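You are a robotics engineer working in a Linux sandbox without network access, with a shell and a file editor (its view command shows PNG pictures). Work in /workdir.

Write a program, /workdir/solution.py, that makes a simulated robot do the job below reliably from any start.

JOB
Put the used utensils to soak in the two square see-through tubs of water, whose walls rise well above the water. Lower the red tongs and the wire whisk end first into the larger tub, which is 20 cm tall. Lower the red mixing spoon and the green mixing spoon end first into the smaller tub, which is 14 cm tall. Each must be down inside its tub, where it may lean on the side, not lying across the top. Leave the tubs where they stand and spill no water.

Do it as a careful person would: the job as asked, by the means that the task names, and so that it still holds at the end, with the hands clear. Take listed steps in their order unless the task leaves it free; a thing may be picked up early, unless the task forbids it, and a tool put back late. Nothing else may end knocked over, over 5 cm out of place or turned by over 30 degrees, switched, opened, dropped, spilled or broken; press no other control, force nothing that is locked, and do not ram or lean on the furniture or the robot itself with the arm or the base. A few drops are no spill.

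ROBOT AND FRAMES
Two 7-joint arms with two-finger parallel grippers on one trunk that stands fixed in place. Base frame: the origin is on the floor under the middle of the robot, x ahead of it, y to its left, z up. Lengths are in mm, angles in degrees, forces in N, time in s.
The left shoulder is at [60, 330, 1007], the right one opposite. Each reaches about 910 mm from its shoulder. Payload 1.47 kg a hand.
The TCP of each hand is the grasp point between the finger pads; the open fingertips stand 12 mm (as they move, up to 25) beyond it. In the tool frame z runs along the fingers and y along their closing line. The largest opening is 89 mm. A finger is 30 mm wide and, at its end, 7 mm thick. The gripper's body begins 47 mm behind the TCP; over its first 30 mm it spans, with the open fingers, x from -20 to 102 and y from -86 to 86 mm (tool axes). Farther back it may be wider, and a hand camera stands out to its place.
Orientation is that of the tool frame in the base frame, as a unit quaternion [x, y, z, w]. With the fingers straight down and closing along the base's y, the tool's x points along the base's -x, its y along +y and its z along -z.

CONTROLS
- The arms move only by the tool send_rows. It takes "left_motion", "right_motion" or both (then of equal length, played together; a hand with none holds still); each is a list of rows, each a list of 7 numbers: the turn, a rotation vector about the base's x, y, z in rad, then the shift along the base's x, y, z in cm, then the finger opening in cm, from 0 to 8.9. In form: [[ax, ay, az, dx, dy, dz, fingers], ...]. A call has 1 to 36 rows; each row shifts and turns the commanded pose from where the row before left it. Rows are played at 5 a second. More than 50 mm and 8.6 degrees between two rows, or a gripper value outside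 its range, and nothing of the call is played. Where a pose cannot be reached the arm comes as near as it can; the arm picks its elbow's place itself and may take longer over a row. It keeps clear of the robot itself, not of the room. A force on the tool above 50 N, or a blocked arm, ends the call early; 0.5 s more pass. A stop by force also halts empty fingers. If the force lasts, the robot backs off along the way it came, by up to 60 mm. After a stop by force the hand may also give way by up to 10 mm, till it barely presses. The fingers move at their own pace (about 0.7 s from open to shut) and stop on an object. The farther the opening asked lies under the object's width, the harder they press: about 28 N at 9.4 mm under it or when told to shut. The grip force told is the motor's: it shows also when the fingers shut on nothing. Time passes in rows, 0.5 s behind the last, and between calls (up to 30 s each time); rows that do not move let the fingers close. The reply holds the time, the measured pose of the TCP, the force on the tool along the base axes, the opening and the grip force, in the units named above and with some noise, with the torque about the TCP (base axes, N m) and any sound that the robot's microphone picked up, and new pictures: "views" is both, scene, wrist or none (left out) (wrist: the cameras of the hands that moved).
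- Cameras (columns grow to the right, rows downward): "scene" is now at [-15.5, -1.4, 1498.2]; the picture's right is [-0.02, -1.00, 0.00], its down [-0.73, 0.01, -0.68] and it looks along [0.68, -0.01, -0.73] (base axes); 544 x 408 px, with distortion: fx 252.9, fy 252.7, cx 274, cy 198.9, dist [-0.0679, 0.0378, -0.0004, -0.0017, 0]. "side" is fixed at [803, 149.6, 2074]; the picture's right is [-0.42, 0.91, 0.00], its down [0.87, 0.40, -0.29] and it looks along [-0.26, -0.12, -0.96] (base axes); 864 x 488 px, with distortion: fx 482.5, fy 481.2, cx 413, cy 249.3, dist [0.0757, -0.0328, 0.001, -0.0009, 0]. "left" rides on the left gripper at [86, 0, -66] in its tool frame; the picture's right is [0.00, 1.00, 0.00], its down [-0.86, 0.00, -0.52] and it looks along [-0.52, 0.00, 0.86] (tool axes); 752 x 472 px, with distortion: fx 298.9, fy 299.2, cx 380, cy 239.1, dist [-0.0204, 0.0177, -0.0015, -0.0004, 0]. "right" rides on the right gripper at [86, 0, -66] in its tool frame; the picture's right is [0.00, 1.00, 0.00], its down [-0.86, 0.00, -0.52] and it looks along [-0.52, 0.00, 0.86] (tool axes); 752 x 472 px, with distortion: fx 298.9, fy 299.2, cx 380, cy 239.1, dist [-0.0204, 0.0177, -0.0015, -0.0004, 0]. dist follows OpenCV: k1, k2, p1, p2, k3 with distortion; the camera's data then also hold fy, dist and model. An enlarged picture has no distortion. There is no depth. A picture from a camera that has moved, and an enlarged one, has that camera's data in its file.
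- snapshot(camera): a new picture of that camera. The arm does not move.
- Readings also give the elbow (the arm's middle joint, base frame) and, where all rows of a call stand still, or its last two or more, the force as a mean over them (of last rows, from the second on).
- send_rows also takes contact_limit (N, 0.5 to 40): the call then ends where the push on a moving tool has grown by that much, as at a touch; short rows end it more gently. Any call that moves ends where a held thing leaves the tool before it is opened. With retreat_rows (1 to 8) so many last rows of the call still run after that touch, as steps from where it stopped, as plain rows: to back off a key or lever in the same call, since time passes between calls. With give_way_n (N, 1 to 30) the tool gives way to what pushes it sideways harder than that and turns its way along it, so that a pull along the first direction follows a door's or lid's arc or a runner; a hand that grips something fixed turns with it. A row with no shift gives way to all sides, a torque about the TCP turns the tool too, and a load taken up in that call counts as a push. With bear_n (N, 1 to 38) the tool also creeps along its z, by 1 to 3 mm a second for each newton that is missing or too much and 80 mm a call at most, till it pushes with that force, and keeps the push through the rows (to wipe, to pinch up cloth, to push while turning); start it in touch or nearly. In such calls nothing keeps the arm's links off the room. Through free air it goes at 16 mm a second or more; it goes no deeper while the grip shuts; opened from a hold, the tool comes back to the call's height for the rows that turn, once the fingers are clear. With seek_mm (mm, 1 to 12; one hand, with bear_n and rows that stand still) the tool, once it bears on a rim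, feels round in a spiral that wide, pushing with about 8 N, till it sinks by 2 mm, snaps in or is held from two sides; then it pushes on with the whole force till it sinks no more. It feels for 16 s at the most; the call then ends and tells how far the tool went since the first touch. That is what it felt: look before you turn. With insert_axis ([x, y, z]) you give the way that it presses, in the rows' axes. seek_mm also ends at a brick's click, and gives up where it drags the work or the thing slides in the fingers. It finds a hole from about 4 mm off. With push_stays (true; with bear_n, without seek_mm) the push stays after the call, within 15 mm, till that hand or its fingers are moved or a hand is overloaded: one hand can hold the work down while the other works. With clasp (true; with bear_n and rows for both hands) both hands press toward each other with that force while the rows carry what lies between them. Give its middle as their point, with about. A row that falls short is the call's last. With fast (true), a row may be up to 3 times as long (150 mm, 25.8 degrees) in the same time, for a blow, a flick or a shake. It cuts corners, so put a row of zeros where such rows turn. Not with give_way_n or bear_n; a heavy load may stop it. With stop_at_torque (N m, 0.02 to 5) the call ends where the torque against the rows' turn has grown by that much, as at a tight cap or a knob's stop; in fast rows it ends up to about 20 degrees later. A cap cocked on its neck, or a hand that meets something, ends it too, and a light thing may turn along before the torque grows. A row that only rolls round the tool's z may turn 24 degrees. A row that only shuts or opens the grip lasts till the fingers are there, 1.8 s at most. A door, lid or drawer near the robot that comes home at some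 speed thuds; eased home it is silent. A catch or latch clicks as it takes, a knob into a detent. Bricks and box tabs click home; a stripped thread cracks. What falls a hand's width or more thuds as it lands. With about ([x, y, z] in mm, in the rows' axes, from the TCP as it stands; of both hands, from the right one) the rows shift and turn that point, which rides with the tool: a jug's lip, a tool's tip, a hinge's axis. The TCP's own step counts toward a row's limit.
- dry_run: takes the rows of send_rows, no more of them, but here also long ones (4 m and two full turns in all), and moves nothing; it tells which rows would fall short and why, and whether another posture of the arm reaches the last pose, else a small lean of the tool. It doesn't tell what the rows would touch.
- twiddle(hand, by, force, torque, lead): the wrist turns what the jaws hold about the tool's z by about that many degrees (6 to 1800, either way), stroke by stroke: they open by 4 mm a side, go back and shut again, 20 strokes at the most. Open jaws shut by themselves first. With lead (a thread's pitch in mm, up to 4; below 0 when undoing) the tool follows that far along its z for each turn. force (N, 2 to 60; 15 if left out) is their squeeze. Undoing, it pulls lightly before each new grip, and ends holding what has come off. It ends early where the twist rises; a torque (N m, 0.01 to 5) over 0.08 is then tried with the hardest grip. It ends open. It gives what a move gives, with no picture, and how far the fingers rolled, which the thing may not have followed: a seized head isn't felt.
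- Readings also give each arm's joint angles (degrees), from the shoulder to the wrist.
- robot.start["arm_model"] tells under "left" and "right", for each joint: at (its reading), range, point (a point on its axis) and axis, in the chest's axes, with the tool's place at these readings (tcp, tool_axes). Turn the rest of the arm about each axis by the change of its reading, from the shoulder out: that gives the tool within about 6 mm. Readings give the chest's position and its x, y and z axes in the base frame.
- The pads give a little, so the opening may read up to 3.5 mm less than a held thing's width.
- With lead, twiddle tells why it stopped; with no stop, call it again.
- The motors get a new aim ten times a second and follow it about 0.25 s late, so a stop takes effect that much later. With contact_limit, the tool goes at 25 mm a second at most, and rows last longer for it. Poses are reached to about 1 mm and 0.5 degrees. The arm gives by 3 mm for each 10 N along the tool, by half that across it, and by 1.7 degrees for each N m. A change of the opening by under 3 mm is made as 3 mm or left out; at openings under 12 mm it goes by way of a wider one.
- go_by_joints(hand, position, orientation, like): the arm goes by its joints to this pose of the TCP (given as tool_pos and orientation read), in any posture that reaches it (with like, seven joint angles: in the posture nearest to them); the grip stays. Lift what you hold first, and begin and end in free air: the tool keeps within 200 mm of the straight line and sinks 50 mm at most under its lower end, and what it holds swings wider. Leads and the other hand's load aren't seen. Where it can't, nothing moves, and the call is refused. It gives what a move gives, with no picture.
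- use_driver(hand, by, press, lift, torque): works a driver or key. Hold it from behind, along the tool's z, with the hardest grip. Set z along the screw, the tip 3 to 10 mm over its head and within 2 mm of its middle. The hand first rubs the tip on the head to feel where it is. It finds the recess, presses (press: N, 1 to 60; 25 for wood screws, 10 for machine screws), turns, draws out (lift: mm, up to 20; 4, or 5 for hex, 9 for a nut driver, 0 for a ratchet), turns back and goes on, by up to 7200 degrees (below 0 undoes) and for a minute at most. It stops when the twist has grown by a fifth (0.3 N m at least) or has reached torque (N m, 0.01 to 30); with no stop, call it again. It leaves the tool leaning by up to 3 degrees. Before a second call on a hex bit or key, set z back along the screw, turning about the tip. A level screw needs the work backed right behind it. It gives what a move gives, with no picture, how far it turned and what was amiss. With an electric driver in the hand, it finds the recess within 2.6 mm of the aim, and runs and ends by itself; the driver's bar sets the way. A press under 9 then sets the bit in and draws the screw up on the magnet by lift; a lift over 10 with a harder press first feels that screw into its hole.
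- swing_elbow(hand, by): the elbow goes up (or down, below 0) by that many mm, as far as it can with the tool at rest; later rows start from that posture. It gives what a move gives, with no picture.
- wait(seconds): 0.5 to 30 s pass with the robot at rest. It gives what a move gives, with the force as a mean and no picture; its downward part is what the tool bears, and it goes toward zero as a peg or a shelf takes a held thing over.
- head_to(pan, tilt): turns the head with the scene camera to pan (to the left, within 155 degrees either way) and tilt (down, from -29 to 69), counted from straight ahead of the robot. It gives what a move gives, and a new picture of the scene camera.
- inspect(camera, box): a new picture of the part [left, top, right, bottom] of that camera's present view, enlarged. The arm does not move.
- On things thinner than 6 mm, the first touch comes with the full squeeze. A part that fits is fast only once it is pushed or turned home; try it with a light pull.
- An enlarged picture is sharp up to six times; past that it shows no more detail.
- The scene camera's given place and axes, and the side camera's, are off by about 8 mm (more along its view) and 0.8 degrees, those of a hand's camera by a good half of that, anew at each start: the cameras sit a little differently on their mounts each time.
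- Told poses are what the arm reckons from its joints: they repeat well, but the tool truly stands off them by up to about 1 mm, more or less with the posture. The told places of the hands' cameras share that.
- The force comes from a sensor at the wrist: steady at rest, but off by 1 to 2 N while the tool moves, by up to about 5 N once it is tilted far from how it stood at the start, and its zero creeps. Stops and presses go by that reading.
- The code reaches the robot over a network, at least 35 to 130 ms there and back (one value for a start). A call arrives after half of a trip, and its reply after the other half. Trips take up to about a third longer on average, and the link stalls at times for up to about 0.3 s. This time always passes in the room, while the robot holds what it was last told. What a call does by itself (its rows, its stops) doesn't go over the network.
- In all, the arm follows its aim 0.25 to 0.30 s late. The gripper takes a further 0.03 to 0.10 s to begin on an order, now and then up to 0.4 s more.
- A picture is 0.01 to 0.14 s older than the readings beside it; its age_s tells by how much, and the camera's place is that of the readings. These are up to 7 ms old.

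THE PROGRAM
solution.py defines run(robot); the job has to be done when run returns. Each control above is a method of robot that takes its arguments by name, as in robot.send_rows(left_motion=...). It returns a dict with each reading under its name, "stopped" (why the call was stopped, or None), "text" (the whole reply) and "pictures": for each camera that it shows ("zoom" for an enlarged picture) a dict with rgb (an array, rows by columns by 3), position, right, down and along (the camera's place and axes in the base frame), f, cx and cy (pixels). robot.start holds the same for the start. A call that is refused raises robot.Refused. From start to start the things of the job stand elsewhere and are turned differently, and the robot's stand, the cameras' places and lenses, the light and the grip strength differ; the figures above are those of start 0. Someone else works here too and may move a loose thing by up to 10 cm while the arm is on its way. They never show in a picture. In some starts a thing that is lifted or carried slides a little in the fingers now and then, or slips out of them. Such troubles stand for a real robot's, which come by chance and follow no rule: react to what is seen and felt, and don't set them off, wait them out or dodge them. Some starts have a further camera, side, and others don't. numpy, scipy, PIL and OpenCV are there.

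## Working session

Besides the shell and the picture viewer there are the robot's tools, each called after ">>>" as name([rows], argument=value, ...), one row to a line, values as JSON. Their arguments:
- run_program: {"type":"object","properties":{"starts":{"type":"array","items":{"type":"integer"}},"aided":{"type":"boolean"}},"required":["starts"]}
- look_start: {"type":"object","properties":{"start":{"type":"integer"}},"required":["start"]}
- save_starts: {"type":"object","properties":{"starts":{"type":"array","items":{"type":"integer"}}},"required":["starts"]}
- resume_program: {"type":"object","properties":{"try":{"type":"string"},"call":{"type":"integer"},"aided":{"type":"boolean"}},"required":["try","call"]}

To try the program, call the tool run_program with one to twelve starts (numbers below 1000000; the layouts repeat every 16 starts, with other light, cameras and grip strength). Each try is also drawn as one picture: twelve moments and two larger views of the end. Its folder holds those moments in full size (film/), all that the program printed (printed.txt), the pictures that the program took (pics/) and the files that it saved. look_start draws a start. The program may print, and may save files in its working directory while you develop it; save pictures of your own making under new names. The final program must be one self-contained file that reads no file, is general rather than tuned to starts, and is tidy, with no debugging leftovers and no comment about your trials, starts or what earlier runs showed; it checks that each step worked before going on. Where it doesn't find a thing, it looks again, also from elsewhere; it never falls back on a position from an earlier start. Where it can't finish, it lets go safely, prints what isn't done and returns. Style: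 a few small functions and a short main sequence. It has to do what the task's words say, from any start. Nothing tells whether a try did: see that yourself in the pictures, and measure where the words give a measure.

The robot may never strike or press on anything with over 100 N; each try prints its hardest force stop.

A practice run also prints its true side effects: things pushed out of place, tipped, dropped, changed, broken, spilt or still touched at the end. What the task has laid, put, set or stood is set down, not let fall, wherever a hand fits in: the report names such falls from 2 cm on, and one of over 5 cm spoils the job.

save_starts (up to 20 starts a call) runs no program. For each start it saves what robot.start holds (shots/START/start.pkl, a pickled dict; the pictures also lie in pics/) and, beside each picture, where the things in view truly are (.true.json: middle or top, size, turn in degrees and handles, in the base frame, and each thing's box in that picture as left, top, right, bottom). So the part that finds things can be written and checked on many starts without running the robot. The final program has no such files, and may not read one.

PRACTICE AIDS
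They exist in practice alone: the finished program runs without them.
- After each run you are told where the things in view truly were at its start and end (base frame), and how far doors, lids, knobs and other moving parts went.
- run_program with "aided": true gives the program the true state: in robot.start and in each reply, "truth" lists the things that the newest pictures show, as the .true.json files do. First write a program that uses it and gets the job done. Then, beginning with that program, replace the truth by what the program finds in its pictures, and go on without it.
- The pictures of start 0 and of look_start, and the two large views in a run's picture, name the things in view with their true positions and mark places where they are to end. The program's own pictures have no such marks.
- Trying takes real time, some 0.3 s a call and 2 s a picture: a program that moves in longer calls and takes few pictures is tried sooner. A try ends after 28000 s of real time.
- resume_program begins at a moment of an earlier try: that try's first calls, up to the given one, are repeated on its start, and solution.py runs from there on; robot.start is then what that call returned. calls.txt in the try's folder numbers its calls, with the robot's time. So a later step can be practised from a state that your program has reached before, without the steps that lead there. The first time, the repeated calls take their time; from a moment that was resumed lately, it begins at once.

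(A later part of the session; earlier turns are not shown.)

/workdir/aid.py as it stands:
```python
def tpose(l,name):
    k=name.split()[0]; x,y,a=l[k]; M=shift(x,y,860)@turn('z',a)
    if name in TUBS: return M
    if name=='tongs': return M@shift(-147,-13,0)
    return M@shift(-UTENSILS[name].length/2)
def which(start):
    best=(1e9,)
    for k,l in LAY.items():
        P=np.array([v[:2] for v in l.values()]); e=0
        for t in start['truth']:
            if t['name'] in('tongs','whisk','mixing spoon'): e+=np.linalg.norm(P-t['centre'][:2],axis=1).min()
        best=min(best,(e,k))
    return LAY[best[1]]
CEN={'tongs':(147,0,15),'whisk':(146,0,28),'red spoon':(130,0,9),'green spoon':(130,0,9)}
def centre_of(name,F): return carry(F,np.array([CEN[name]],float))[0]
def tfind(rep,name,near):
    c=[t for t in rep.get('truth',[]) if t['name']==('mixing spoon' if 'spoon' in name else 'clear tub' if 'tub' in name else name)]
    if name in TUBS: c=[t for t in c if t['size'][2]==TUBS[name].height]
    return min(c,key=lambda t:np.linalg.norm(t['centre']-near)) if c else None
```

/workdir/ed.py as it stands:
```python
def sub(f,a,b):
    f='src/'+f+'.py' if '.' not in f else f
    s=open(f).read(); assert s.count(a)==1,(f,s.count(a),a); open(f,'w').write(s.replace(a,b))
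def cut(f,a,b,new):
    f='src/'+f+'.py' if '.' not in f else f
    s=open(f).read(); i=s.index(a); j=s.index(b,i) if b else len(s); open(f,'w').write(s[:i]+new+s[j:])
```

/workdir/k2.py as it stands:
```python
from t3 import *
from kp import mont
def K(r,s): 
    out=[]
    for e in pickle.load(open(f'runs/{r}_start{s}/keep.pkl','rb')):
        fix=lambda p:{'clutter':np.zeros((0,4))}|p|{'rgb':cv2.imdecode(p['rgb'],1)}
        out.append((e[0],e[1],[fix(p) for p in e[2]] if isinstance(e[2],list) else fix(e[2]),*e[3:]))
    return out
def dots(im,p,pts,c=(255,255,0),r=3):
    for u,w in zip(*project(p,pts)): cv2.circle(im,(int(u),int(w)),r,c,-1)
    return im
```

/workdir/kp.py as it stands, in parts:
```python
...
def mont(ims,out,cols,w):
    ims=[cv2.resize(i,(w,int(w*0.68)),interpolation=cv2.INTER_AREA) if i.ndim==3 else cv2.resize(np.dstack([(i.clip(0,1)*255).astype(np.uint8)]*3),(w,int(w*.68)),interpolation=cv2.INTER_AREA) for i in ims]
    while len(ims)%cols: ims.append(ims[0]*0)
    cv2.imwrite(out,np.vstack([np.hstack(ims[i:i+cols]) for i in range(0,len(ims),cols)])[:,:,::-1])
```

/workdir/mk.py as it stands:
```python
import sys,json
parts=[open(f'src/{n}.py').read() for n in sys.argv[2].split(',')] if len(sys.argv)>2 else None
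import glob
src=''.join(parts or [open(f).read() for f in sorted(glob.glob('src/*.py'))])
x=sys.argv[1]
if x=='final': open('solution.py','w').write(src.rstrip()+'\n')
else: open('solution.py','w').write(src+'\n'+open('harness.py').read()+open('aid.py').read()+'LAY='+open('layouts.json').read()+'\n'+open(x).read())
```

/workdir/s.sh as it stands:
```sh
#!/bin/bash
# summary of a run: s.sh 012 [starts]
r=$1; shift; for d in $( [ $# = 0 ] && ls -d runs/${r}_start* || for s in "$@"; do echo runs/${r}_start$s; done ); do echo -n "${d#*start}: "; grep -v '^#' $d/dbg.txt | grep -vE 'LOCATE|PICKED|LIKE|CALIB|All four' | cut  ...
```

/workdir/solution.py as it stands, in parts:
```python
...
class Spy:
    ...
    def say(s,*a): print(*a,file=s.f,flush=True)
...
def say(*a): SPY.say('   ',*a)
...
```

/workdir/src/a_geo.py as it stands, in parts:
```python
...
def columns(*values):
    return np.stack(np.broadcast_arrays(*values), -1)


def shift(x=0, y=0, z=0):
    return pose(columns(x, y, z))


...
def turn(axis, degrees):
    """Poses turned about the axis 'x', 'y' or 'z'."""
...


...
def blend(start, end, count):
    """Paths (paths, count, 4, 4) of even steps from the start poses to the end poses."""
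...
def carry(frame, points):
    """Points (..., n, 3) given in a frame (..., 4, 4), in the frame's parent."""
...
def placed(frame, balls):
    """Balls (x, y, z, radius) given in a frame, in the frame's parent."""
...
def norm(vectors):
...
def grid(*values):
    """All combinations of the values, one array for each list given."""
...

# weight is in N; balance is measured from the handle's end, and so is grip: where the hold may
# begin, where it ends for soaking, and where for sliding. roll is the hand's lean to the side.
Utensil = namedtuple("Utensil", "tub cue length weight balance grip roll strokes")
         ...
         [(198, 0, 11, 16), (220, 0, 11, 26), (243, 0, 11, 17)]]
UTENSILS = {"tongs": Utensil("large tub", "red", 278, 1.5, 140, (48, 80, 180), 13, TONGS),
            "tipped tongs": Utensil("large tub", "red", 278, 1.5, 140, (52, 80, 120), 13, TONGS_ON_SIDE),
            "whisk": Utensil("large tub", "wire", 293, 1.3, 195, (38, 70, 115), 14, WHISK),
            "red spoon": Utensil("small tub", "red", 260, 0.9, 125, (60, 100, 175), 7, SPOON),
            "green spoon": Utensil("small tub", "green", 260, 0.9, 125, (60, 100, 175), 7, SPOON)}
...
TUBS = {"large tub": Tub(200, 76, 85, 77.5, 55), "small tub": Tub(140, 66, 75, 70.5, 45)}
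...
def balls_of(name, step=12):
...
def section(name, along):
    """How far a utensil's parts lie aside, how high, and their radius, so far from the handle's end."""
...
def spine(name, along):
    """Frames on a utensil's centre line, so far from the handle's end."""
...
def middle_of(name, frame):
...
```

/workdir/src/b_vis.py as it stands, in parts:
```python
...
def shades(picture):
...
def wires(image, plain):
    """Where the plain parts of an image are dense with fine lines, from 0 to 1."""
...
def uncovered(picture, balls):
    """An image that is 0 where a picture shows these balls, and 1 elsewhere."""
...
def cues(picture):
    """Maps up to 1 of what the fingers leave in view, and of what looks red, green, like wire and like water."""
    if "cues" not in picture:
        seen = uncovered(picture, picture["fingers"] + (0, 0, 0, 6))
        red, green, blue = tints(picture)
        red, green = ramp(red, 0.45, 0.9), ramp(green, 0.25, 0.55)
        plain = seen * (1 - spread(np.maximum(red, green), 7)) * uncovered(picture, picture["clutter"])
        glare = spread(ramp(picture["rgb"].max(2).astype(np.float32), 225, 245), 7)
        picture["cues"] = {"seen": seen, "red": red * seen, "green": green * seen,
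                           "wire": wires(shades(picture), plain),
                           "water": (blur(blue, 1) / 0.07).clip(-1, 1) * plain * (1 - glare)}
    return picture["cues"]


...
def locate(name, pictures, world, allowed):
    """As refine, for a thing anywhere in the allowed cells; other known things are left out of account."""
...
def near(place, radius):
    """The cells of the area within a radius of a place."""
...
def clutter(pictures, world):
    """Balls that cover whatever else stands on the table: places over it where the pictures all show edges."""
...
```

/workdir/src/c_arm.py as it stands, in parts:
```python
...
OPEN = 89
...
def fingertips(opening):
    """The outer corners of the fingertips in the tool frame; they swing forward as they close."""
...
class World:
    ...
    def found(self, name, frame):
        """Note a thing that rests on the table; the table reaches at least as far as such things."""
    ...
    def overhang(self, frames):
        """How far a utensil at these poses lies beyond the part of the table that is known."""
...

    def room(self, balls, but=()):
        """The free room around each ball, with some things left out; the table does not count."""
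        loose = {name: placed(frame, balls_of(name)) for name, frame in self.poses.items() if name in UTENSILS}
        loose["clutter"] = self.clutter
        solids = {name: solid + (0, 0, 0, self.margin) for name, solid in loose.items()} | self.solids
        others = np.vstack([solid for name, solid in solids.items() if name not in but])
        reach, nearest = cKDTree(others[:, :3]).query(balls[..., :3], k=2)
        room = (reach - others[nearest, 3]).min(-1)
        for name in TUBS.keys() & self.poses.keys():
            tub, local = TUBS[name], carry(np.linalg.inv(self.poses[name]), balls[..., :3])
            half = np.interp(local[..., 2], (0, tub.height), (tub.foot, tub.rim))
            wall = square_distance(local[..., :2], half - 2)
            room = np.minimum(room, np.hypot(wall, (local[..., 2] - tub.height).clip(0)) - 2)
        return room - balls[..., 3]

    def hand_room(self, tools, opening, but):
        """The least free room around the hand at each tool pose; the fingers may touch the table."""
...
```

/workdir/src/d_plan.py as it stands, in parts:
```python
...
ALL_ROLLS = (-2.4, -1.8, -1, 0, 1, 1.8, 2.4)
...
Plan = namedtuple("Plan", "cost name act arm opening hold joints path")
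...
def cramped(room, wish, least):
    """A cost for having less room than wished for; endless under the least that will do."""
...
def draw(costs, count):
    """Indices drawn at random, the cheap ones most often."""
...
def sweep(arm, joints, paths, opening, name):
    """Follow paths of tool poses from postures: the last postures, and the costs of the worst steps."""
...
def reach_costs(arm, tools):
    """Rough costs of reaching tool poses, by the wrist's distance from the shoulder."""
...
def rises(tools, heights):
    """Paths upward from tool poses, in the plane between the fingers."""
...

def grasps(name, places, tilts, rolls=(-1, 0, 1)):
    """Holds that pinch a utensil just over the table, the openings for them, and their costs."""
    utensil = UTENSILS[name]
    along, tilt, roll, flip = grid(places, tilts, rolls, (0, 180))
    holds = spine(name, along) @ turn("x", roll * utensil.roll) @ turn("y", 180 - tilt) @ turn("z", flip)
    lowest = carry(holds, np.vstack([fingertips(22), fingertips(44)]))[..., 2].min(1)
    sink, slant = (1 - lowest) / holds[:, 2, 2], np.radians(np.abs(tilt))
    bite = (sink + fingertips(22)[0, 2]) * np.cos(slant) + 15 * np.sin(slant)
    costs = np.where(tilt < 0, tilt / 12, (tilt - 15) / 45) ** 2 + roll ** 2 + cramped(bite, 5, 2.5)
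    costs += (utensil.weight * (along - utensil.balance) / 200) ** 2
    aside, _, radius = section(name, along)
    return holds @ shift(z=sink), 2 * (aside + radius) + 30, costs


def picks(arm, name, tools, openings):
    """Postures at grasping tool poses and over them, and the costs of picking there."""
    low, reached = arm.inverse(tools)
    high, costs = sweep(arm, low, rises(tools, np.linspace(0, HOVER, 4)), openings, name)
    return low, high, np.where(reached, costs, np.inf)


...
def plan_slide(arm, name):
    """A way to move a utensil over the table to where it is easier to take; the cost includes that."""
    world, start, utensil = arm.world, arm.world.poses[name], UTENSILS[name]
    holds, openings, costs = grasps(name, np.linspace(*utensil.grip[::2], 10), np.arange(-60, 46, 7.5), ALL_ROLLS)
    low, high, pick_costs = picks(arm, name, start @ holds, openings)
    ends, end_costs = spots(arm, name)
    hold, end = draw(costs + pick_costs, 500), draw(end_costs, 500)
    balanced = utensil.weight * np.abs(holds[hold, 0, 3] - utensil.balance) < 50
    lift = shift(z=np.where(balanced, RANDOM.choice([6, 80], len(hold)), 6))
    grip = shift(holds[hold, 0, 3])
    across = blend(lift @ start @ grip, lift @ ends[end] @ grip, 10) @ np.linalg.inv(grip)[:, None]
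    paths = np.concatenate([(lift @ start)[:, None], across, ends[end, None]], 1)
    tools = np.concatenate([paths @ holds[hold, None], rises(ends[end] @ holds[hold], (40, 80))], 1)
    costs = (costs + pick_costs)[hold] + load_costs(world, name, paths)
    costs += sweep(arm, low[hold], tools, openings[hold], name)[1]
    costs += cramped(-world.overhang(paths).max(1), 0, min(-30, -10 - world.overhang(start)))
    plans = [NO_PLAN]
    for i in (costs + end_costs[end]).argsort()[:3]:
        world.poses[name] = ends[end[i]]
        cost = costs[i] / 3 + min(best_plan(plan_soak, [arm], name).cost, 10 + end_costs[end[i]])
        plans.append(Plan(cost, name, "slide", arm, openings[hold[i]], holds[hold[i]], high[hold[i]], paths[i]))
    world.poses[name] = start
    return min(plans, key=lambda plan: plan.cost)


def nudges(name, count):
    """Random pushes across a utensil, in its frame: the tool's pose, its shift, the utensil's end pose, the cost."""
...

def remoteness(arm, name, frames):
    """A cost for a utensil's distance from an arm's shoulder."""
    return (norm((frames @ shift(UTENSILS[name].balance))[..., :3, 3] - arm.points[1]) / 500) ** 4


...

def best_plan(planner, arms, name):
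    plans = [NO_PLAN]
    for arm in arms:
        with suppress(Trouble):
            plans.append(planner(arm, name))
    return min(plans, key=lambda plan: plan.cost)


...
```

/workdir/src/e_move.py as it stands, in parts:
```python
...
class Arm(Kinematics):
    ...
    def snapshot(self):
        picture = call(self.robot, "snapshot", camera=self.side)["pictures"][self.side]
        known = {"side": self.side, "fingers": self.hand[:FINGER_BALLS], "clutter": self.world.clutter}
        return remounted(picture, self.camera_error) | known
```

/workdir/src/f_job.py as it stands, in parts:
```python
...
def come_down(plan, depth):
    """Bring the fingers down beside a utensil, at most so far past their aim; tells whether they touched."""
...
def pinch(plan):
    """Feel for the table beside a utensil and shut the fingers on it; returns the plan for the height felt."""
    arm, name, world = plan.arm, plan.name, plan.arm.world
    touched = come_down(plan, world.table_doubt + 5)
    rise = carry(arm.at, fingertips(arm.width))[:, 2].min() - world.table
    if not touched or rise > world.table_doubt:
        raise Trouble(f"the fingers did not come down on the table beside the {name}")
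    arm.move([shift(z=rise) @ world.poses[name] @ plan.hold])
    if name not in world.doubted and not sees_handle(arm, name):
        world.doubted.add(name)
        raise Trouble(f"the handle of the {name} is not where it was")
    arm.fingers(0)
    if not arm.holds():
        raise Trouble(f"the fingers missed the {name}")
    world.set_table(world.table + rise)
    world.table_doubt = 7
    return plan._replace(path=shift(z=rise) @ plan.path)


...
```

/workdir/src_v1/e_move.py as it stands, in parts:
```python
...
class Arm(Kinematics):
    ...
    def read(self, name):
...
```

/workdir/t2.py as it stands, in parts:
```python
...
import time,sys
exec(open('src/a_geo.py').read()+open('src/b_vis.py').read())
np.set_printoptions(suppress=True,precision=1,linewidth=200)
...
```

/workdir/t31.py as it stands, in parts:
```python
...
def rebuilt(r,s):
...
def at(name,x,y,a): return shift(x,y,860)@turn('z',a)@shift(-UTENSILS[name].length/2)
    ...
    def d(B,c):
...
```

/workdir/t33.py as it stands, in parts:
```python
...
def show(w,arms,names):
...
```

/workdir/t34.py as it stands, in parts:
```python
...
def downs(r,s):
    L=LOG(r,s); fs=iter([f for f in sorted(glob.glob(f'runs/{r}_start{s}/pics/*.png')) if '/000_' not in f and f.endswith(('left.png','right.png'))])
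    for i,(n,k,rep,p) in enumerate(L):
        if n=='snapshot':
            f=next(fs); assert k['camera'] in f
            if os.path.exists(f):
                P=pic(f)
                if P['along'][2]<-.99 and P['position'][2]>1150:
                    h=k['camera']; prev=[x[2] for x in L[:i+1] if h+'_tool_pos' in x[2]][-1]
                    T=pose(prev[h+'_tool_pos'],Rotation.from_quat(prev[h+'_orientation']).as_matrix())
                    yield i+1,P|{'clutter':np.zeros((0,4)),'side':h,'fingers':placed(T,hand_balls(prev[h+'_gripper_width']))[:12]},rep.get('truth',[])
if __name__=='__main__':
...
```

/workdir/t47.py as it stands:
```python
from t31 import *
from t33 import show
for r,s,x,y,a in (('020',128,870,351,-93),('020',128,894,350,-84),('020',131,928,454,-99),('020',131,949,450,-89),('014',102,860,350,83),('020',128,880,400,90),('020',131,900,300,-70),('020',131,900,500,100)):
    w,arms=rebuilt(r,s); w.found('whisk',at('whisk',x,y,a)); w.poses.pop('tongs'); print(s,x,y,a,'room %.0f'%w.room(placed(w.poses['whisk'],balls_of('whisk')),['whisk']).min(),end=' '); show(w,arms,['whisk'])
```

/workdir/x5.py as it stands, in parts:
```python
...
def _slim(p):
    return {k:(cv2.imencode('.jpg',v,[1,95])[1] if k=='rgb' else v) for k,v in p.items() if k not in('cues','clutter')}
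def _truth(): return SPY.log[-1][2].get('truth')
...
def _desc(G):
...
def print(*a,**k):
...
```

>>> resume_program(try="020_start131", call=339, aided=true)

```text
start 131: the program ran to its end; ended at 1199 s after 327 calls; force stops 0; side effects: none; picture: runs/023_start131/film.png
truly, at the start (base frame, mm): tongs middle [811.0, 196.0, 875.0], turned 1.0 degrees; whisk middle [666.0, 436.0, 888.0], turned -74.0 degrees; mixing spoon middle [610.0, -290.0, 869.0], turned 0.0 degrees; tub top [863.0, -199.0, 864.0], turned 61.0 degrees; mixing spoon middle [635.0, -425.0, 869.0], turned -150.0 degrees
truly, at the end (base frame, mm): tongs middle [499.0, 105.0, 984.0], turned -60.0 degrees; whisk middle [599.0, 154.0, 884.0], turned 144.0 degrees; mixing spoon middle [610.0, -290.0, 869.0], turned 0.0 degrees; tub top [863.0, -199.0, 864.0], turned 61.0 degrees; mixing spoon middle [635.0, -425.0, 869.0], turned -150.0 degrees; steel bowl middle [1066.0, 568.0, 900.0], turned -94.0 degrees; steel bowl middle [1064.0, 358.0, 895.0], turned -89.0 degrees; steel bowl middle [1073.0, 769.0, 895.0], turned -91.0 degrees; steel bowl middle [1066.0, 147.0, 900.0], turned -92.0 degrees
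no whisk to be seen on the table
Not seen in their tubs: whisk
```

```bash
cd /workdir && ./s.sh 023; grep -v '^#' runs/023_start131/dbg.txt | cut -c1-110 | grep -E 'whisk|CALIB|LOST|large' | head -70; ls runs/023_start131/film
```

```text
131: | wh/l NUDGE 36.6 LOST large tub | wh/l NUDGE 34.6 | wh/l slide 5.7 MOVED | wh/l slide 18.1 | wh/l slide 3.7 LOST large tub | wh/l 2.1 SLIP7 T | wh/l NUDGE 24.4 | wh/l NUDGE 21.5 !! no whisk to be seen on the table !! Not seen in their tubs: whisk | 1210 
    CALIB 850 851.7
    LOCATE large tub 7 score 0.43 shown 1.00 [ 854. -201.]
    LOCATE large tub 7 score 0.26 shown 1.00 [542.  59.]
    LOCATE large tub 1 score 0.51 shown 1.00 [541.  59.]
    LOCATE large tub 1 score 0.39 shown 1.00 [ 860. -204.]
    LOCATE whisk 7 score 0.37 shown 1.00 [537. 865.]
    LOCATE whisk 1 score 0.68 shown 1.00 [928. 450.]
    LOCATE whisk 1 score 0.61 shown 1.00 [927. 449.]
    PLAN whisk left nudge 36.6 s292 t-18 r50 back
    LOCATE whisk 1 score 0.70 shown 1.00 [927. 464.]
    LOST large tub
    LOCATE large tub 1 score 0.51 shown 0.90 [528.  69.]
    PLAN whisk left nudge 34.6 s291 t-15 r56 front
    LOCATE whisk 1 score 0.77 shown 1.00 [902. 487.]
    PLAN whisk left slide 5.7 s118 t-22 r34 front
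    PRINT the handle of the whisk is not where it was
    LOCATE whisk 1 score 0.77 shown 1.00 [903. 488.]
    PLAN whisk left slide 18.1 s118 t-22 r34 back
    PICKED whisk w 17.2 table 860.0
    LOCATE whisk 1 score 0.90 shown 1.00 [881. 369.]
    PLAN whisk left slide 3.7 s115 t-15 r25 back
    PICKED whisk w 17.2 table 859.9
    LOCATE whisk 1 score 0.86 shown 0.96 [801. 268.]
    LOST large tub
    LOCATE large tub 1 score 0.67 shown 0.97 [522.  80.]
    PLAN whisk left tub 2.1 s39 t20 r0 back
    PICKED whisk w 23.7 table 860.6
    SOAKING whisk True [ 43. -12.]
    LOCATE whisk 1 score 0.31 shown 1.00 [631.  29.]
    LOCATE whisk 7 score 0.50 shown 1.00 [689.  78.]
    LOCATE whisk 1 score 0.78 shown 1.00 [689.  78.]
    PLAN whisk left nudge 24.4 s185 t-11 r-14 front
    LOCATE whisk 1 score 0.65 shown 0.71 [629. 132.]
    LOCATE whisk 7 score 0.61 shown 1.00 [634. 133.]
    LOCATE whisk 1 score 0.61 shown 0.87 [634. 131.]
    PLAN whisk left nudge 21.5 s190 t-15 r-14 front
    LOCATE whisk 1 score 0.35 shown 1.00 [598. 152.]
    LOCATE whisk 7 score 0.34 shown 1.00 [597. 155.]
    LOCATE whisk 1 score 0.40 shown 1.00 [597. 151.]
    LOCATE whisk 7 score 0.19 shown 1.00 [702.  61.]
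    LOCATE whisk 1 score 0.37 shown 0.66 [639. 122.]
    LOCATE whisk 7 score 0.25 shown 1.00 [754. 781.]
    LOCATE whisk 1 score 0.44 shown 1.00 [744. 896.]
    LOCATE whisk 7 score 0.33 shown 1.00 [597. 153.]
    LOCATE whisk 1 score 0.26 shown 0.96 [596. 151.]
    LOCATE whisk 7 score 0.28 shown 0.91 [ 251. -273.]
    LOCATE whisk 1 score 0.39 shown 1.00 [ 198. -293.]
    LOCATE whisk 7 score 0.29 shown 0.92 [958. 519.]
    LOCATE whisk 1 score 0.21 shown 1.00 [937. 516.]
    PRINT no whisk to be seen on the table
    PRINT Not seen in their tubs: whisk
00_615s.png
01_617s.png
02_686s.png
03_723s.png
04_761s.png
05_802s.png
06_902s.png
07_952s.png
08_1003s.png
09_1056s.png
10_1172s.png
11_1199s.png
```

View /workdir/runs/023_start131/film.png

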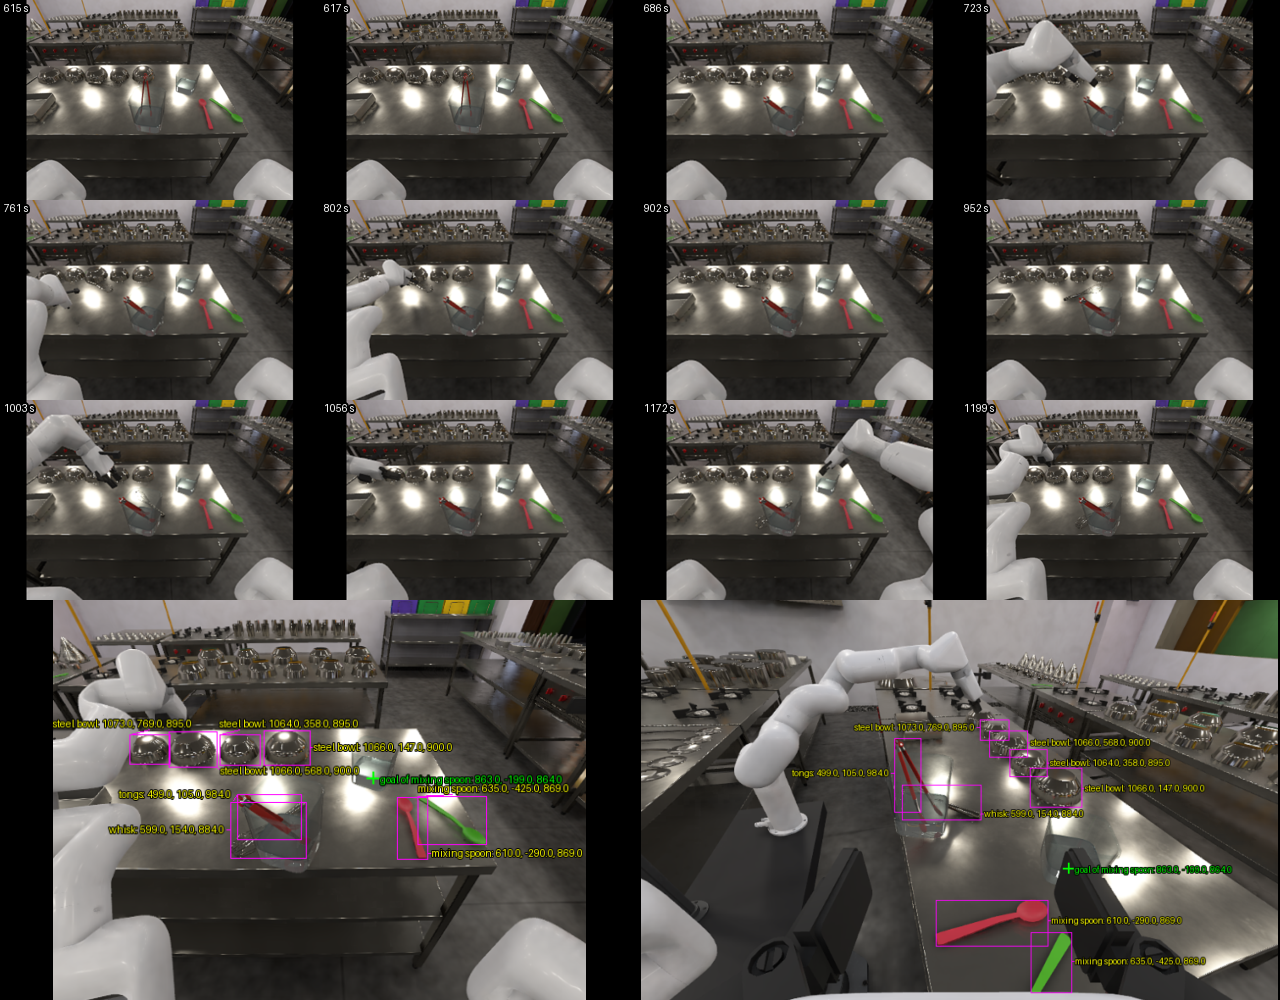

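```bash
cd /workdir && cat > t51.py <<'E'
from t34 import *
from t31 import *
D=[(i,P,T) for i,P,T in downs('023',131)]
ims=[]
for i,P,T in D:
    t=[t for t in T if t['name']=='whisk']
    if t and t[0]['centre'][0]<720 and norm(P['position'][:2]-t[0]['centre'][:2])<110:
        print(i,P['position'],t[0]['centre'],t[0]['yaw']); ims+=[P['rgb'],cues(P)['wire']]
mont(ims[:16],'my/a.png',4,450)
E
python3 t51.py; grep -E 'STOP|REFUSED' runs/023_start131/dbg.txt | cut -c1-200
```

```text
212 [ 682.  124. 1259.] [689.0, 71.0, 884.0] 46.0
232 [ 669.  118. 1270.] [636.0, 127.0, 884.0] 74.0
252 [ 638.  186. 1278.] [636.0, 127.0, 884.0] 74.0
270 [ 612.  190. 1273.] [599.0, 154.0, 884.0] 144.0
278 [ 508.  177. 1269.] [599.0, 154.0, 884.0] 144.0
288 [ 618.  191. 1270.] [599.0, 154.0, 884.0] 144.0
291 [ 668.   94. 1245.] [599.0, 154.0, 884.0] 144.0
320 [ 586.  197. 1257.] [599.0, 154.0, 884.0] 144.0
#98 send_rows left t=807.5 p=[896.4, 514.6, 899.3] F=[1.3, 1.1, 1.8] T=[-0.11, 0.26, -0.05] w=47.3/0.1 q=[-18, 68, 12, 39, -9, 34, -123] STOP stopped in row 16 (left hand): the force on the tool chang
#122 send_rows left t=849.9 p=[897.0, 515.4, 899.4] F=[1.7, 0.9, 2.1] T=[-0.1, 0.33, -0.06] w=47.3/0.1 q=[-13, 68, -1, 39, 7, 34, 51] STOP stopped in row 15 (left hand): the force on the tool changed 
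#126 send_rows left t=858.5 p=[873.1, 394.7, 899.7] F=[1.6, 0.4, 1.9] T=[-0.04, 0.27, 0.06] w=16.9/25.9 q=[12, 57, -25, 62, 1, 28, 92] STOP stopped in row 8 (left hand): the force on the tool changed 
#150 send_rows left t=915.9 p=[876.6, 396.7, 896.5] F=[1.3, 0.5, 1.2] T=[-0.07, 0.25, 0.01] w=47.3/0.1 q=[0, 65, -8, 38, -4, 50, 84] STOP stopped in row 8 (left hand): the force on the tool changed by
#154 send_rows left t=923.5 p=[780.7, 287.2, 898.6] F=[1.6, 0.0, 1.1] T=[0.03, 0.19, 0.09] w=17.2/25.6 q=[25, 51, -25, 64, -9, 58, 136] STOP stopped in row 8 (left hand): the force on the tool changed
#180 send_rows left t=967.5 p=[751.6, 371.1, 886.8] F=[0.7, 0.9, 1.3] T=[-0.04, 0.15, -0.04] w=51.5/0.0 q=[-7, 45, -3, 67, 24, 64, 96] STOP stopped in row 11 (left hand): the force on the tool changed
#184 send_rows left t=979.4 p=[839.3, 199.2, 1301.0] F=[1.9, 1.3, 2.1] T=[-0.05, 0.4, -0.15] w=0.0/19.1 q=[20, 30, -14, 59, -25, 22, 44] STOP stopped in row 7 (left hand): the held thing left the tool
```

View /workdir/my/a.png

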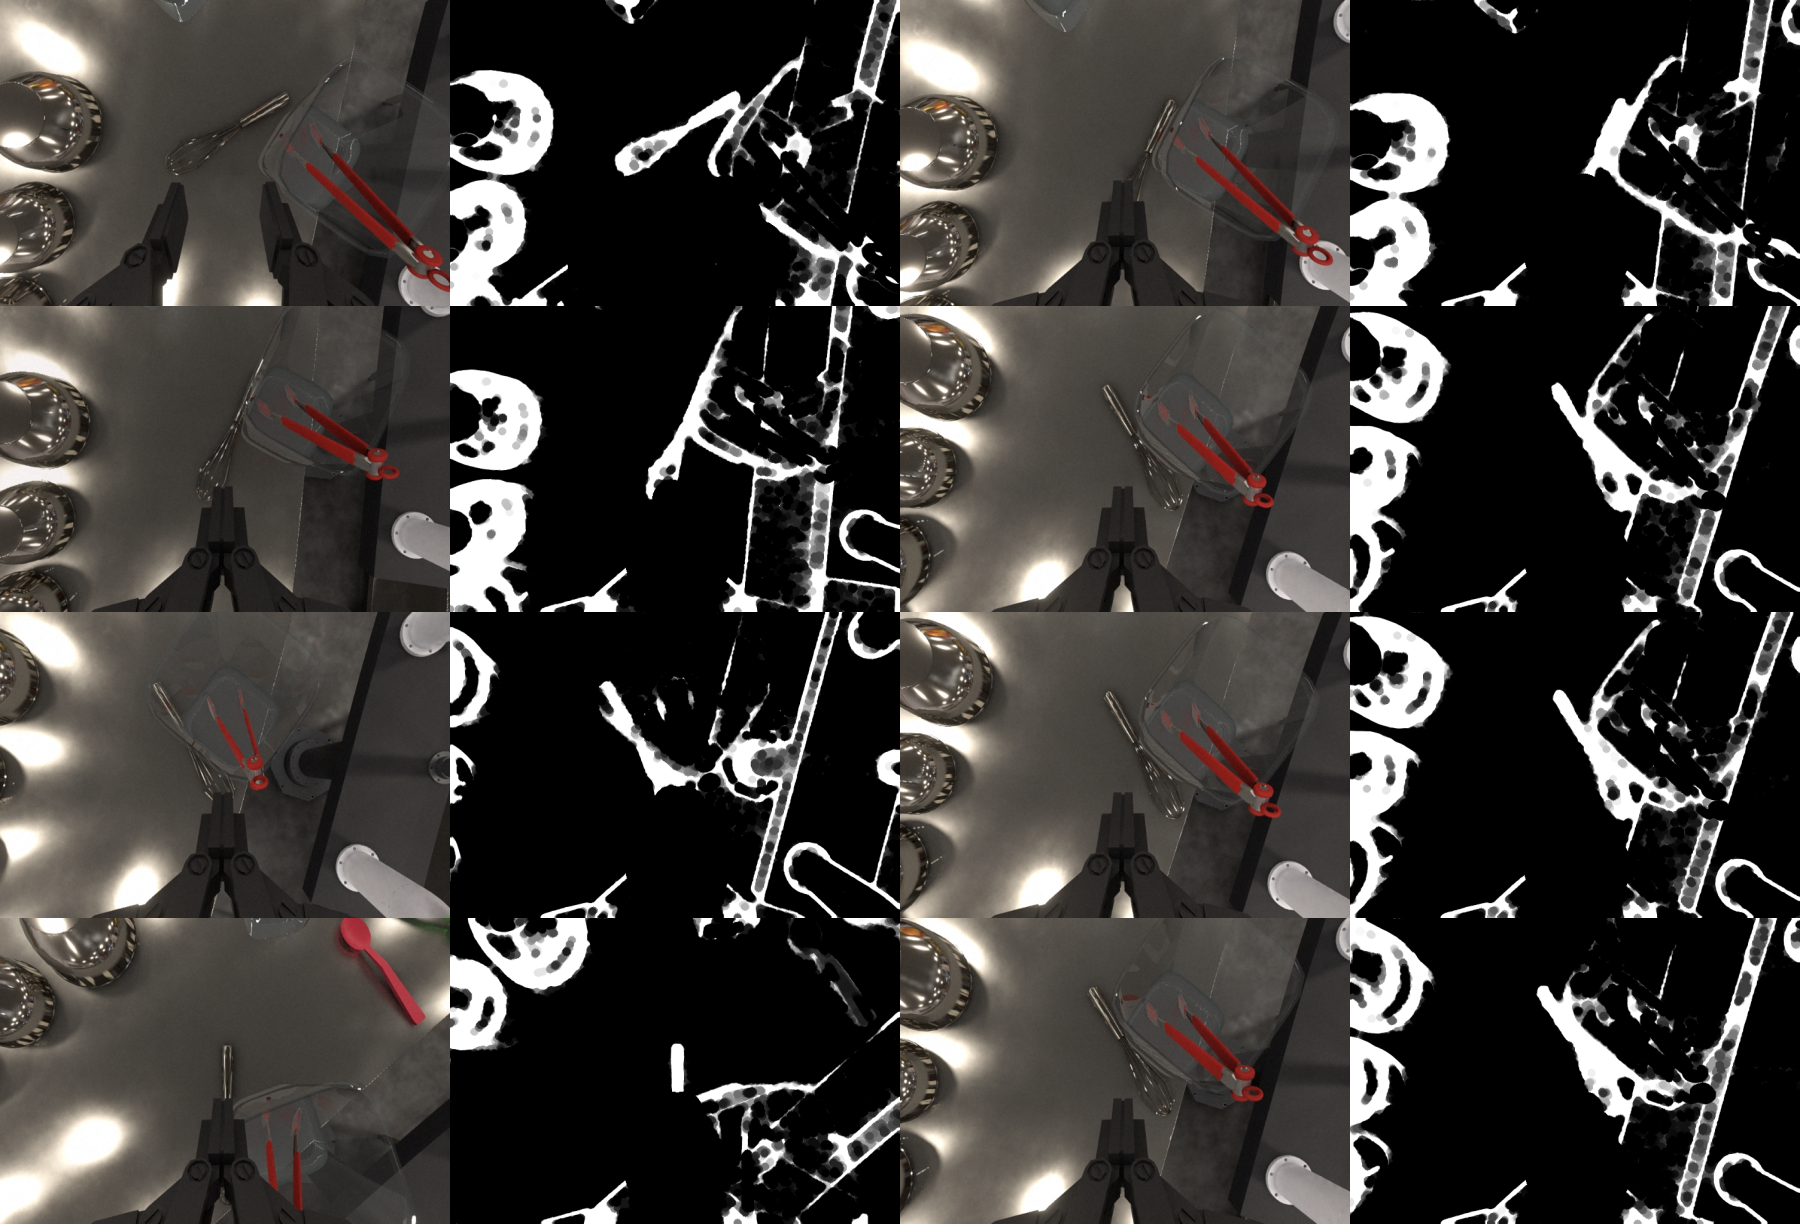

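```bash
cd /workdir && python3 - <<'E'
from ed import *
sub('b_vis',''' * uncovered(picture, picture["clutter"])
''','\n')
sub('b_vis','''wires(shades(picture), plain),
                           "water"''','''wires(shades(picture), plain * uncovered(picture, picture["scenery"])),
                           "water"''')
sub('e_move','''"clutter": self.world.clutter}''','''"scenery": self.world.scenery()}''')
sub('c_arm','''    def room(self, balls, but=()):''','''    def scenery(self):
        """Balls that fill the tubs and cover the clutter."""
        x, y, z = grid(np.linspace(-1, 1, 5), np.linspace(-1, 1, 5), np.linspace(0, 1, 8))
        balls = [self.clutter]
        for name in TUBS.keys() & self.poses.keys():
            tub = TUBS[name]
            half = tub.foot + z * (tub.rim - tub.foot) - 25
            balls.append(placed(self.poses[name], columns(x * half, y * half, z * tub.height, 25)))
        return np.vstack(balls)

    def room(self, balls, but=()):''')
cut('d_plan','def grasps(','def picks(','''def grasps(name, places, tilts, rolls=(-1, 0, 1)):
    """Holds that pinch a utensil just over the table, the openings for them, and their costs."""
    utensil = UTENSILS[name]
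    along, tilt, roll, flip = grid(places, tilts, rolls, (0, 180))
    aside, _, radius = section(name, along)
    openings = (2 * (aside + radius) + 30).clip(0, OPEN)
    holds = spine(name, along) @ turn("x", roll * utensil.roll) @ turn("y", 180 - tilt) @ turn("z", flip)
    lowest = np.min([carry(holds, fingertips(width))[..., 2] for width in (22, 44, openings)], (0, 2))
    sink, slant = (1 - lowest) / holds[:, 2, 2], np.radians(np.abs(tilt))
    bite = (sink + fingertips(22)[0, 2]) * np.cos(slant) + 15 * np.sin(slant)
    costs = np.where(tilt < 0, tilt / 12, (tilt - 15) / 45) ** 2 + roll ** 2 + cramped(bite, 5, 2.5)
    costs += (utensil.weight * (along - utensil.balance) / 200) ** 2 + 3 * (along > utensil.grip[2])
    return holds @ shift(z=sink), openings, costs


''')
sub('d_plan','''np.linspace(*utensil.grip[::2], 10), np.arange(-60, 46, 7.5), ALL_ROLLS)''','''np.arange(*utensil.grip[::3], 12.5), np.arange(-60, 46, 7.5), ALL_ROLLS)''')
sub('a_geo','''# weight is in N; balance is measured from the handle's end, and so is grip: where the hold may
# begin, where it ends for soaking, and where for sliding. roll is the hand's lean to the side.''','''# weight is in N; balance is measured from the handle's end, and so is grip: where the hold may begin, and
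# where it ends for soaking, for sliding, and for sliding at need. roll is the hand's lean to the side.''')
sub('a_geo','(48, 80, 180)','(48, 80, 180, 210)')
sub('a_geo','(52, 80, 120)','(52, 80, 120, 130)')
sub('a_geo','(38, 70, 115)','(38, 70, 115, 260)')
import re
s=open('src/a_geo.py').read().replace('(60, 100, 175)','(60, 100, 175, 230)'); open('src/a_geo.py','w').write(s)
cut('d_plan','def remoteness(','def best_plan(','''def lying_costs(arm, name, frames):
    """Rough costs of a utensil's lying at these poses: far from an arm, near other things, or off the table."""
    reach = norm((frames @ shift(UTENSILS[name].balance))[:, :3, 3] - arm.points[1])
    room = arm.world.room(placed(frames, balls_of(name, 30)), [name, arm.side])
    costs = 12 * (cramped(1000 - reach, 300, 0) + cramped(room, 110, -60).mean(1))
    return costs + cramped(-arm.world.overhang(frames), 20, -10)


def pinch_costs(arm, name, frames):
    """How hard it is to pinch a utensil that lies at these poses."""
    holds, openings, _ = grasps(name, np.linspace(*UTENSILS[name].grip[::2], 3), (-20, 20))
    costs = picks(arm, name, (frames[:, None] @ holds).reshape(-1, 4, 4), np.tile(openings + 10, len(frames)))[2]
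    costs = costs.clip(0, 8).reshape(len(frames), -1)
    return costs.min(1) + costs.mean(1) + lying_costs(arm, name, frames)


def plan_nudge(arm, name):
    """A push with the shut fingers that makes a utensil easier to pinch."""
    world, start = arm.world, arm.world.poses[name]
    holds, pushes, ends, costs = nudges(name, 60000)
    costs += reach_costs(arm, start @ holds)
    tried = np.unique(draw(costs / 2, 20000))
    holds, pushes, ends, costs = holds[tried], pushes[tried], start @ ends[tried], costs[tried]
    costs += cramped(world.hand_room(start @ holds, 0, [arm.side]), 12, 4) + lying_costs(arm, name, ends)
    tried = np.unique(draw(costs / 2, 1500))
    holds, ends, paths = holds[tried], ends[tried], blend(start, start @ pushes[tried], 5)
    low, high, pick_costs = picks(arm, name, start @ holds, 0)
    tools = np.concatenate([paths @ holds[:, None], rises(paths[:, -1] @ holds, (40, 80))], 1)
    costs = costs[tried] + pick_costs + sweep(arm, low, tools, 0, name)[1]
    tried = np.unique(draw(costs / 2, 60))
    after = pinch_costs(arm, name, ends[tried])
    costs = np.where(after < pinch_costs(arm, name, start[None]) - 0.5, costs[tried] + after, np.inf)
    best = tried[costs.argmin()]
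    return Plan(costs.min(), name, "nudge", arm, 0, holds[best], high[best], paths[best])


''')
sub('f_job','''    touched = come_down(plan, world.table_doubt + 5)
''','''    touched = come_down(plan, world.table_doubt + 5 + carry(plan.hold, fingertips(plan.opening))[:, 2].min())
''')
E
sed -i "s/{'clutter':np.zeros((0,4))}/{'scenery':np.zeros((0,4))}/" k2.py; sed -i "s/'clutter':np.zeros((0,4)),/'scenery':np.zeros((0,4)),/" t34.py; sed -i "s/('cues','clutter')/('cues','scenery')/" x5.py
cat > t52.py <<'E'
from t34 import *
from t31 import *
from t33 import show
w,arms=rebuilt('020',131); w.poses.pop('tongs'); w.poses['large tub']=shift(524,78,860)@turn('z',52)
D=[(i,P,T) for i,P,T in downs('023',131)]
P=[d for d in D if d[0]==288][0][1]; F,sc,_=locate('large tub',[P],w,near(np.array([524,78]),60)); print(F[:3,3],sc); w.poses['large tub']=F
ims=[]
for i,P,T in D:
    t=[t for t in T if t['name']=='whisk']
    if t and t[0]['centre'][0]<720 and norm(P['position'][:2]-t[0]['centre'][:2])<110:
        P=P|{'scenery':w.scenery()}; P.pop('cues',0); F,sc,sh=locate('whisk',[P],w,near(np.array(t[0]['centre']),130))
        print(i,t[0]['centre'],t[0]['yaw'],'%.2f %.2f'%(sc,sh),middle_of('whisk',F),'%.0f'%np.degrees(np.arctan2(F[1,0],F[0,0])))
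for x,y,a in ((689,78,46),(636,127,74),(599,154,144)):
    w.found('whisk',at('whisk',x,y,a)); print(x,y,a,end=' '); show(w,arms,['whisk'])
E
python3 t52.py; python3 t47.py
```

```text
[527.  88. 860.] 0.42198680762690954
212 [689.0, 71.0, 884.0] 46.0 0.86 1.00 [688.  78. 860.] 43
232 [636.0, 127.0, 884.0] 74.0 0.89 0.43 [632. 125. 860.] 72
252 [636.0, 127.0, 884.0] 74.0 0.69 0.86 [636. 131. 860.] 73
270 [599.0, 154.0, 884.0] 144.0 0.77 1.00 [598. 152. 860.] 141
278 [599.0, 154.0, 884.0] 144.0 0.57 0.74 [589. 174. 860.] 149
288 [599.0, 154.0, 884.0] 144.0 0.79 1.00 [597. 153. 860.] 141
291 [599.0, 154.0, 884.0] 144.0 0.32 0.79 [713.  63. 860.] 157
320 [599.0, 154.0, 884.0] 144.0 0.79 0.95 [597. 153. 860.] 141
689 78 46 whisk slide right 4.9 margin 4 s112 t 23 r 25 front [104.  -9.  38.] [-60. -71.  -6.] 10s
636 127 74 whisk slide left 15.5 margin 4 s226 t  0 r  0 front [226.   0.  26.] [ 36. -70.  -6.] 4s
599 154 144 whisk slide left 5.3 margin 4 s 63 t -7 r 25 back  [ 66. -10.  37.] [ 40. -79.  -6.] 21s
128 870 351 -93 room -6 whisk slide left 4.5 margin 4 s227 t  7 r 25 back  [224.  -4.  36.] [  16. -190.   -6.] 17s
128 894 350 -84 room -27 whisk nudge left 17.8 margin -5 s 45 t -0 r 48 back  [45. 27. 34.] [ -0. -95.   0.] 7s
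131 928 454 -99 room -13 whisk slide left 9.7 margin -5 s252 t-30 r 34 back  [262. -11.  44.] [  70. -146.   -6.] 18s
131 949 450 -89 room -29 there is no way to take the whisk
102 860 350 83 room 13 whisk slide left 3.1 margin 4 s 99 t 23 r-25 front [91. 10. 39.] [  1. 236.  -6.] 21s
128 880 400 90 room -21 whisk slide left 4.9 margin 4 s213 t 15 r-34 back  [208.  11.  43.] [-12. 214. -80.] 20s
131 900 300 -70 room -17 whisk slide left 2.9 margin 4 s112 t 23 r 25 front [104.  -9.  38.] [ -30. -156.   -6.] 18s
131 900 500 100 room 14 whisk slide left 4.7 margin 4 s113 t  0 r-34 back  [113.  12.  37.] [-40. 206.  -6.] 19s
```

```bash
cd /workdir && python3 mk.py x5.py && cat >> solution.py <<'E'
_gr=grasps
def grasps(name,places,tilts,rolls=(-1,0,1)):
    if rolls is ALL_ROLLS and name not in LAST.setdefault('slid',set()):
        u=UTENSILS[name]; places=places[places>{'whisk':float(LAST.setdefault('from',[150,200,235][int(abs(LAST['seed']))%3])),'tongs':180}.get(name,190)]
        if name=='whisk': places=places[:2]; rolls=[(0,),(-1.8,1.8),(-2.4,2.4)][int(abs(LAST['seed']))//3%3]
    return _gr(name,places,tilts,rolls)
_cp=choose_plan
def choose_plan(arms,names,easy):
    LAST.setdefault('seed',arms[0].robot.start['left_tool_pos'][0]*10)
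    for n in names:
        if n not in LAST.setdefault('slid',set()):
            p=best_plan(plan_slide,arms,n); LAST['slid'].add(n)
            if p.arm: say('PLAN',p.name,p.arm.side,p.act,'%.1f'%p.cost,_desc(p.hold),'to',middle_of(n,p.path[-1]),'%.0f'%np.degrees(np.arctan2(p.path[-1][1,0],p.path[-1][0,0]))); return p
    return _cp(arms,names,easy)
_fi=find
def find(arms,name):
    r=_fi(arms,name)
    if r in LAST.get('slid',()): F=arms[0].world.poses[r]; say('AT',r,middle_of(r,F),'%.0f'%np.degrees(np.arctan2(F[1,0],F[0,0])))
    return r
E
```

```text
(no output)
```

>>> run_program(starts=[132,134,135,137,139,142], aided=true)

```text
start 132: the program ran to its end; ended at 769 s after 384 calls; force stops 0; side effects: none; picture: runs/024_start132/film.png
truly, at the start (base frame, mm): tongs middle [610.0, 260.0, 875.0], turned 13.0 degrees; whisk middle [693.0, 517.0, 888.0], turned 13.0 degrees; mixing spoon middle [466.0, -191.0, 869.0], turned -111.0 degrees; mixing spoon middle [707.0, -387.0, 869.0], turned 29.0 degrees; clear tub middle [546.0, 90.0, 960.0], turned -104.0 degrees
truly, at the end (base frame, mm): tongs middle [520.0, 115.0, 990.0], turned -18.0 degrees; whisk middle [607.0, 118.0, 1009.0], turned -149.0 degrees; mixing spoon middle [698.0, -130.0, 951.0], turned 153.0 degrees; mixing spoon middle [708.0, -160.0, 963.0], turned 175.0 degrees
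All four utensils are soaking.

start 134: the program ran to its end; ended at 672 s after 310 calls; force stops 0; side effects: none; picture: runs/024_start134/film.png
truly, at the start (base frame, mm): tongs middle [493.0, 119.0, 875.0], turned 80.0 degrees; whisk middle [806.0, 364.0, 888.0], turned 88.0 degrees; mixing spoon middle [560.0, -290.0, 869.0], turned 0.0 degrees; mixing spoon middle [578.0, -434.0, 869.0], turned 168.0 degrees
truly, at the end (base frame, mm): tongs middle [676.0, 83.0, 1007.0], turned -105.0 degrees; whisk middle [594.0, 85.0, 1004.0], turned -17.0 degrees; mixing spoon middle [834.0, -240.0, 960.0], turned -164.0 degrees; mixing spoon middle [814.0, -193.0, 958.0], turned -127.0 degrees
All four utensils are soaking.

start 135: the program ran to its end; ended at 646 s after 317 calls; force stops 0; side effects: none; picture: runs/024_start135/film.png
truly, at the start (base frame, mm): tongs middle [662.0, 232.0, 875.0], turned -176.0 degrees; whisk middle [715.0, 404.0, 888.0], turned 20.0 degrees; mixing spoon middle [561.0, -275.0, 869.0], turned 1.0 degrees; mixing spoon middle [782.0, -385.0, 869.0], turned 13.0 degrees; clear tub middle [496.0, 91.0, 960.0], turned 3.0 degrees; clear tub middle [611.0, -100.0, 930.0], turned 179.0 degrees
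truly, at the end (base frame, mm): tongs middle [559.0, 89.0, 1000.0], turned -125.0 degrees; whisk middle [446.0, 143.0, 1003.0], turned -42.0 degrees; mixing spoon middle [621.0, -127.0, 959.0], turned 90.0 degrees; mixing spoon middle [595.0, -128.0, 956.0], turned 41.0 degrees
All four utensils are soaking.

start 137: the program ran to its end; ended at 711 s after 363 calls; force stops 0; side effects: none; picture: runs/024_start137/film.png
truly, at the start (base frame, mm): tongs middle [595.0, 225.0, 875.0], turned 0.0 degrees; whisk middle [712.0, 333.0, 888.0], turned -10.0 degrees; mixing spoon middle [736.0, -248.0, 869.0], turned 91.0 degrees; mixing spoon middle [592.0, -453.0, 869.0], turned 18.0 degrees; clear tub middle [565.0, -156.0, 930.0], turned -98.0 degrees
truly, at the end (base frame, mm): tongs middle [606.0, 21.0, 997.0], turned 136.0 degrees; whisk middle [572.0, 149.0, 1007.0], turned -84.0 degrees; mixing spoon middle [589.0, -189.0, 960.0], turned 170.0 degrees; mixing spoon middle [591.0, -145.0, 954.0], turned -142.0 degrees
All four utensils are soaking.

start 139: the program ran to its end; ended at 566 s after 273 calls; force stops 0; side effects: none; picture: runs/024_start139/film.png
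truly, at the start (base frame, mm): tongs middle [652.0, 264.0, 875.0], turned 5.0 degrees; whisk middle [592.0, 477.0, 888.0], turned 84.0 degrees; mixing spoon middle [514.0, -221.0, 869.0], turned -3.0 degrees; mixing spoon middle [455.0, -361.0, 869.0], turned 160.0 degrees; clear tub middle [511.0, 106.0, 960.0], turned 14.0 degrees
truly, at the end (base frame, mm): tongs middle [567.0, 101.0, 999.0], turned 148.0 degrees; whisk middle [504.0, 158.0, 1002.0], turned -96.0 degrees; mixing spoon middle [556.0, -119.0, 954.0], turned 57.0 degrees; mixing spoon middle [607.0, -122.0, 959.0], turned 175.0 degrees
All four utensils are soaking.

start 142: the program ran to its end; ended at 738 s after 369 calls; force stops 0; side effects: none; picture: runs/024_start142/film.png
truly, at the start (base frame, mm): tongs middle [535.0, 355.0, 875.0], turned 5.0 degrees; whisk middle [555.0, 607.0, 888.0], turned -68.0 degrees; mixing spoon middle [560.0, -190.0, 869.0], turned 0.0 degrees; mixing spoon middle [674.0, -262.0, 869.0], turned 177.0 degrees; clear tub middle [601.0, -33.0, 930.0], turned 90.0 degrees
truly, at the end (base frame, mm): tongs middle [614.0, 122.0, 994.0], turned 52.0 degrees; whisk middle [586.0, 227.0, 1001.0], turned -51.0 degrees; mixing spoon middle [617.0, -44.0, 952.0], turned 138.0 degrees; mixing spoon middle [612.0, -63.0, 956.0], turned 134.0 degrees
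All four utensils are soaking.
```

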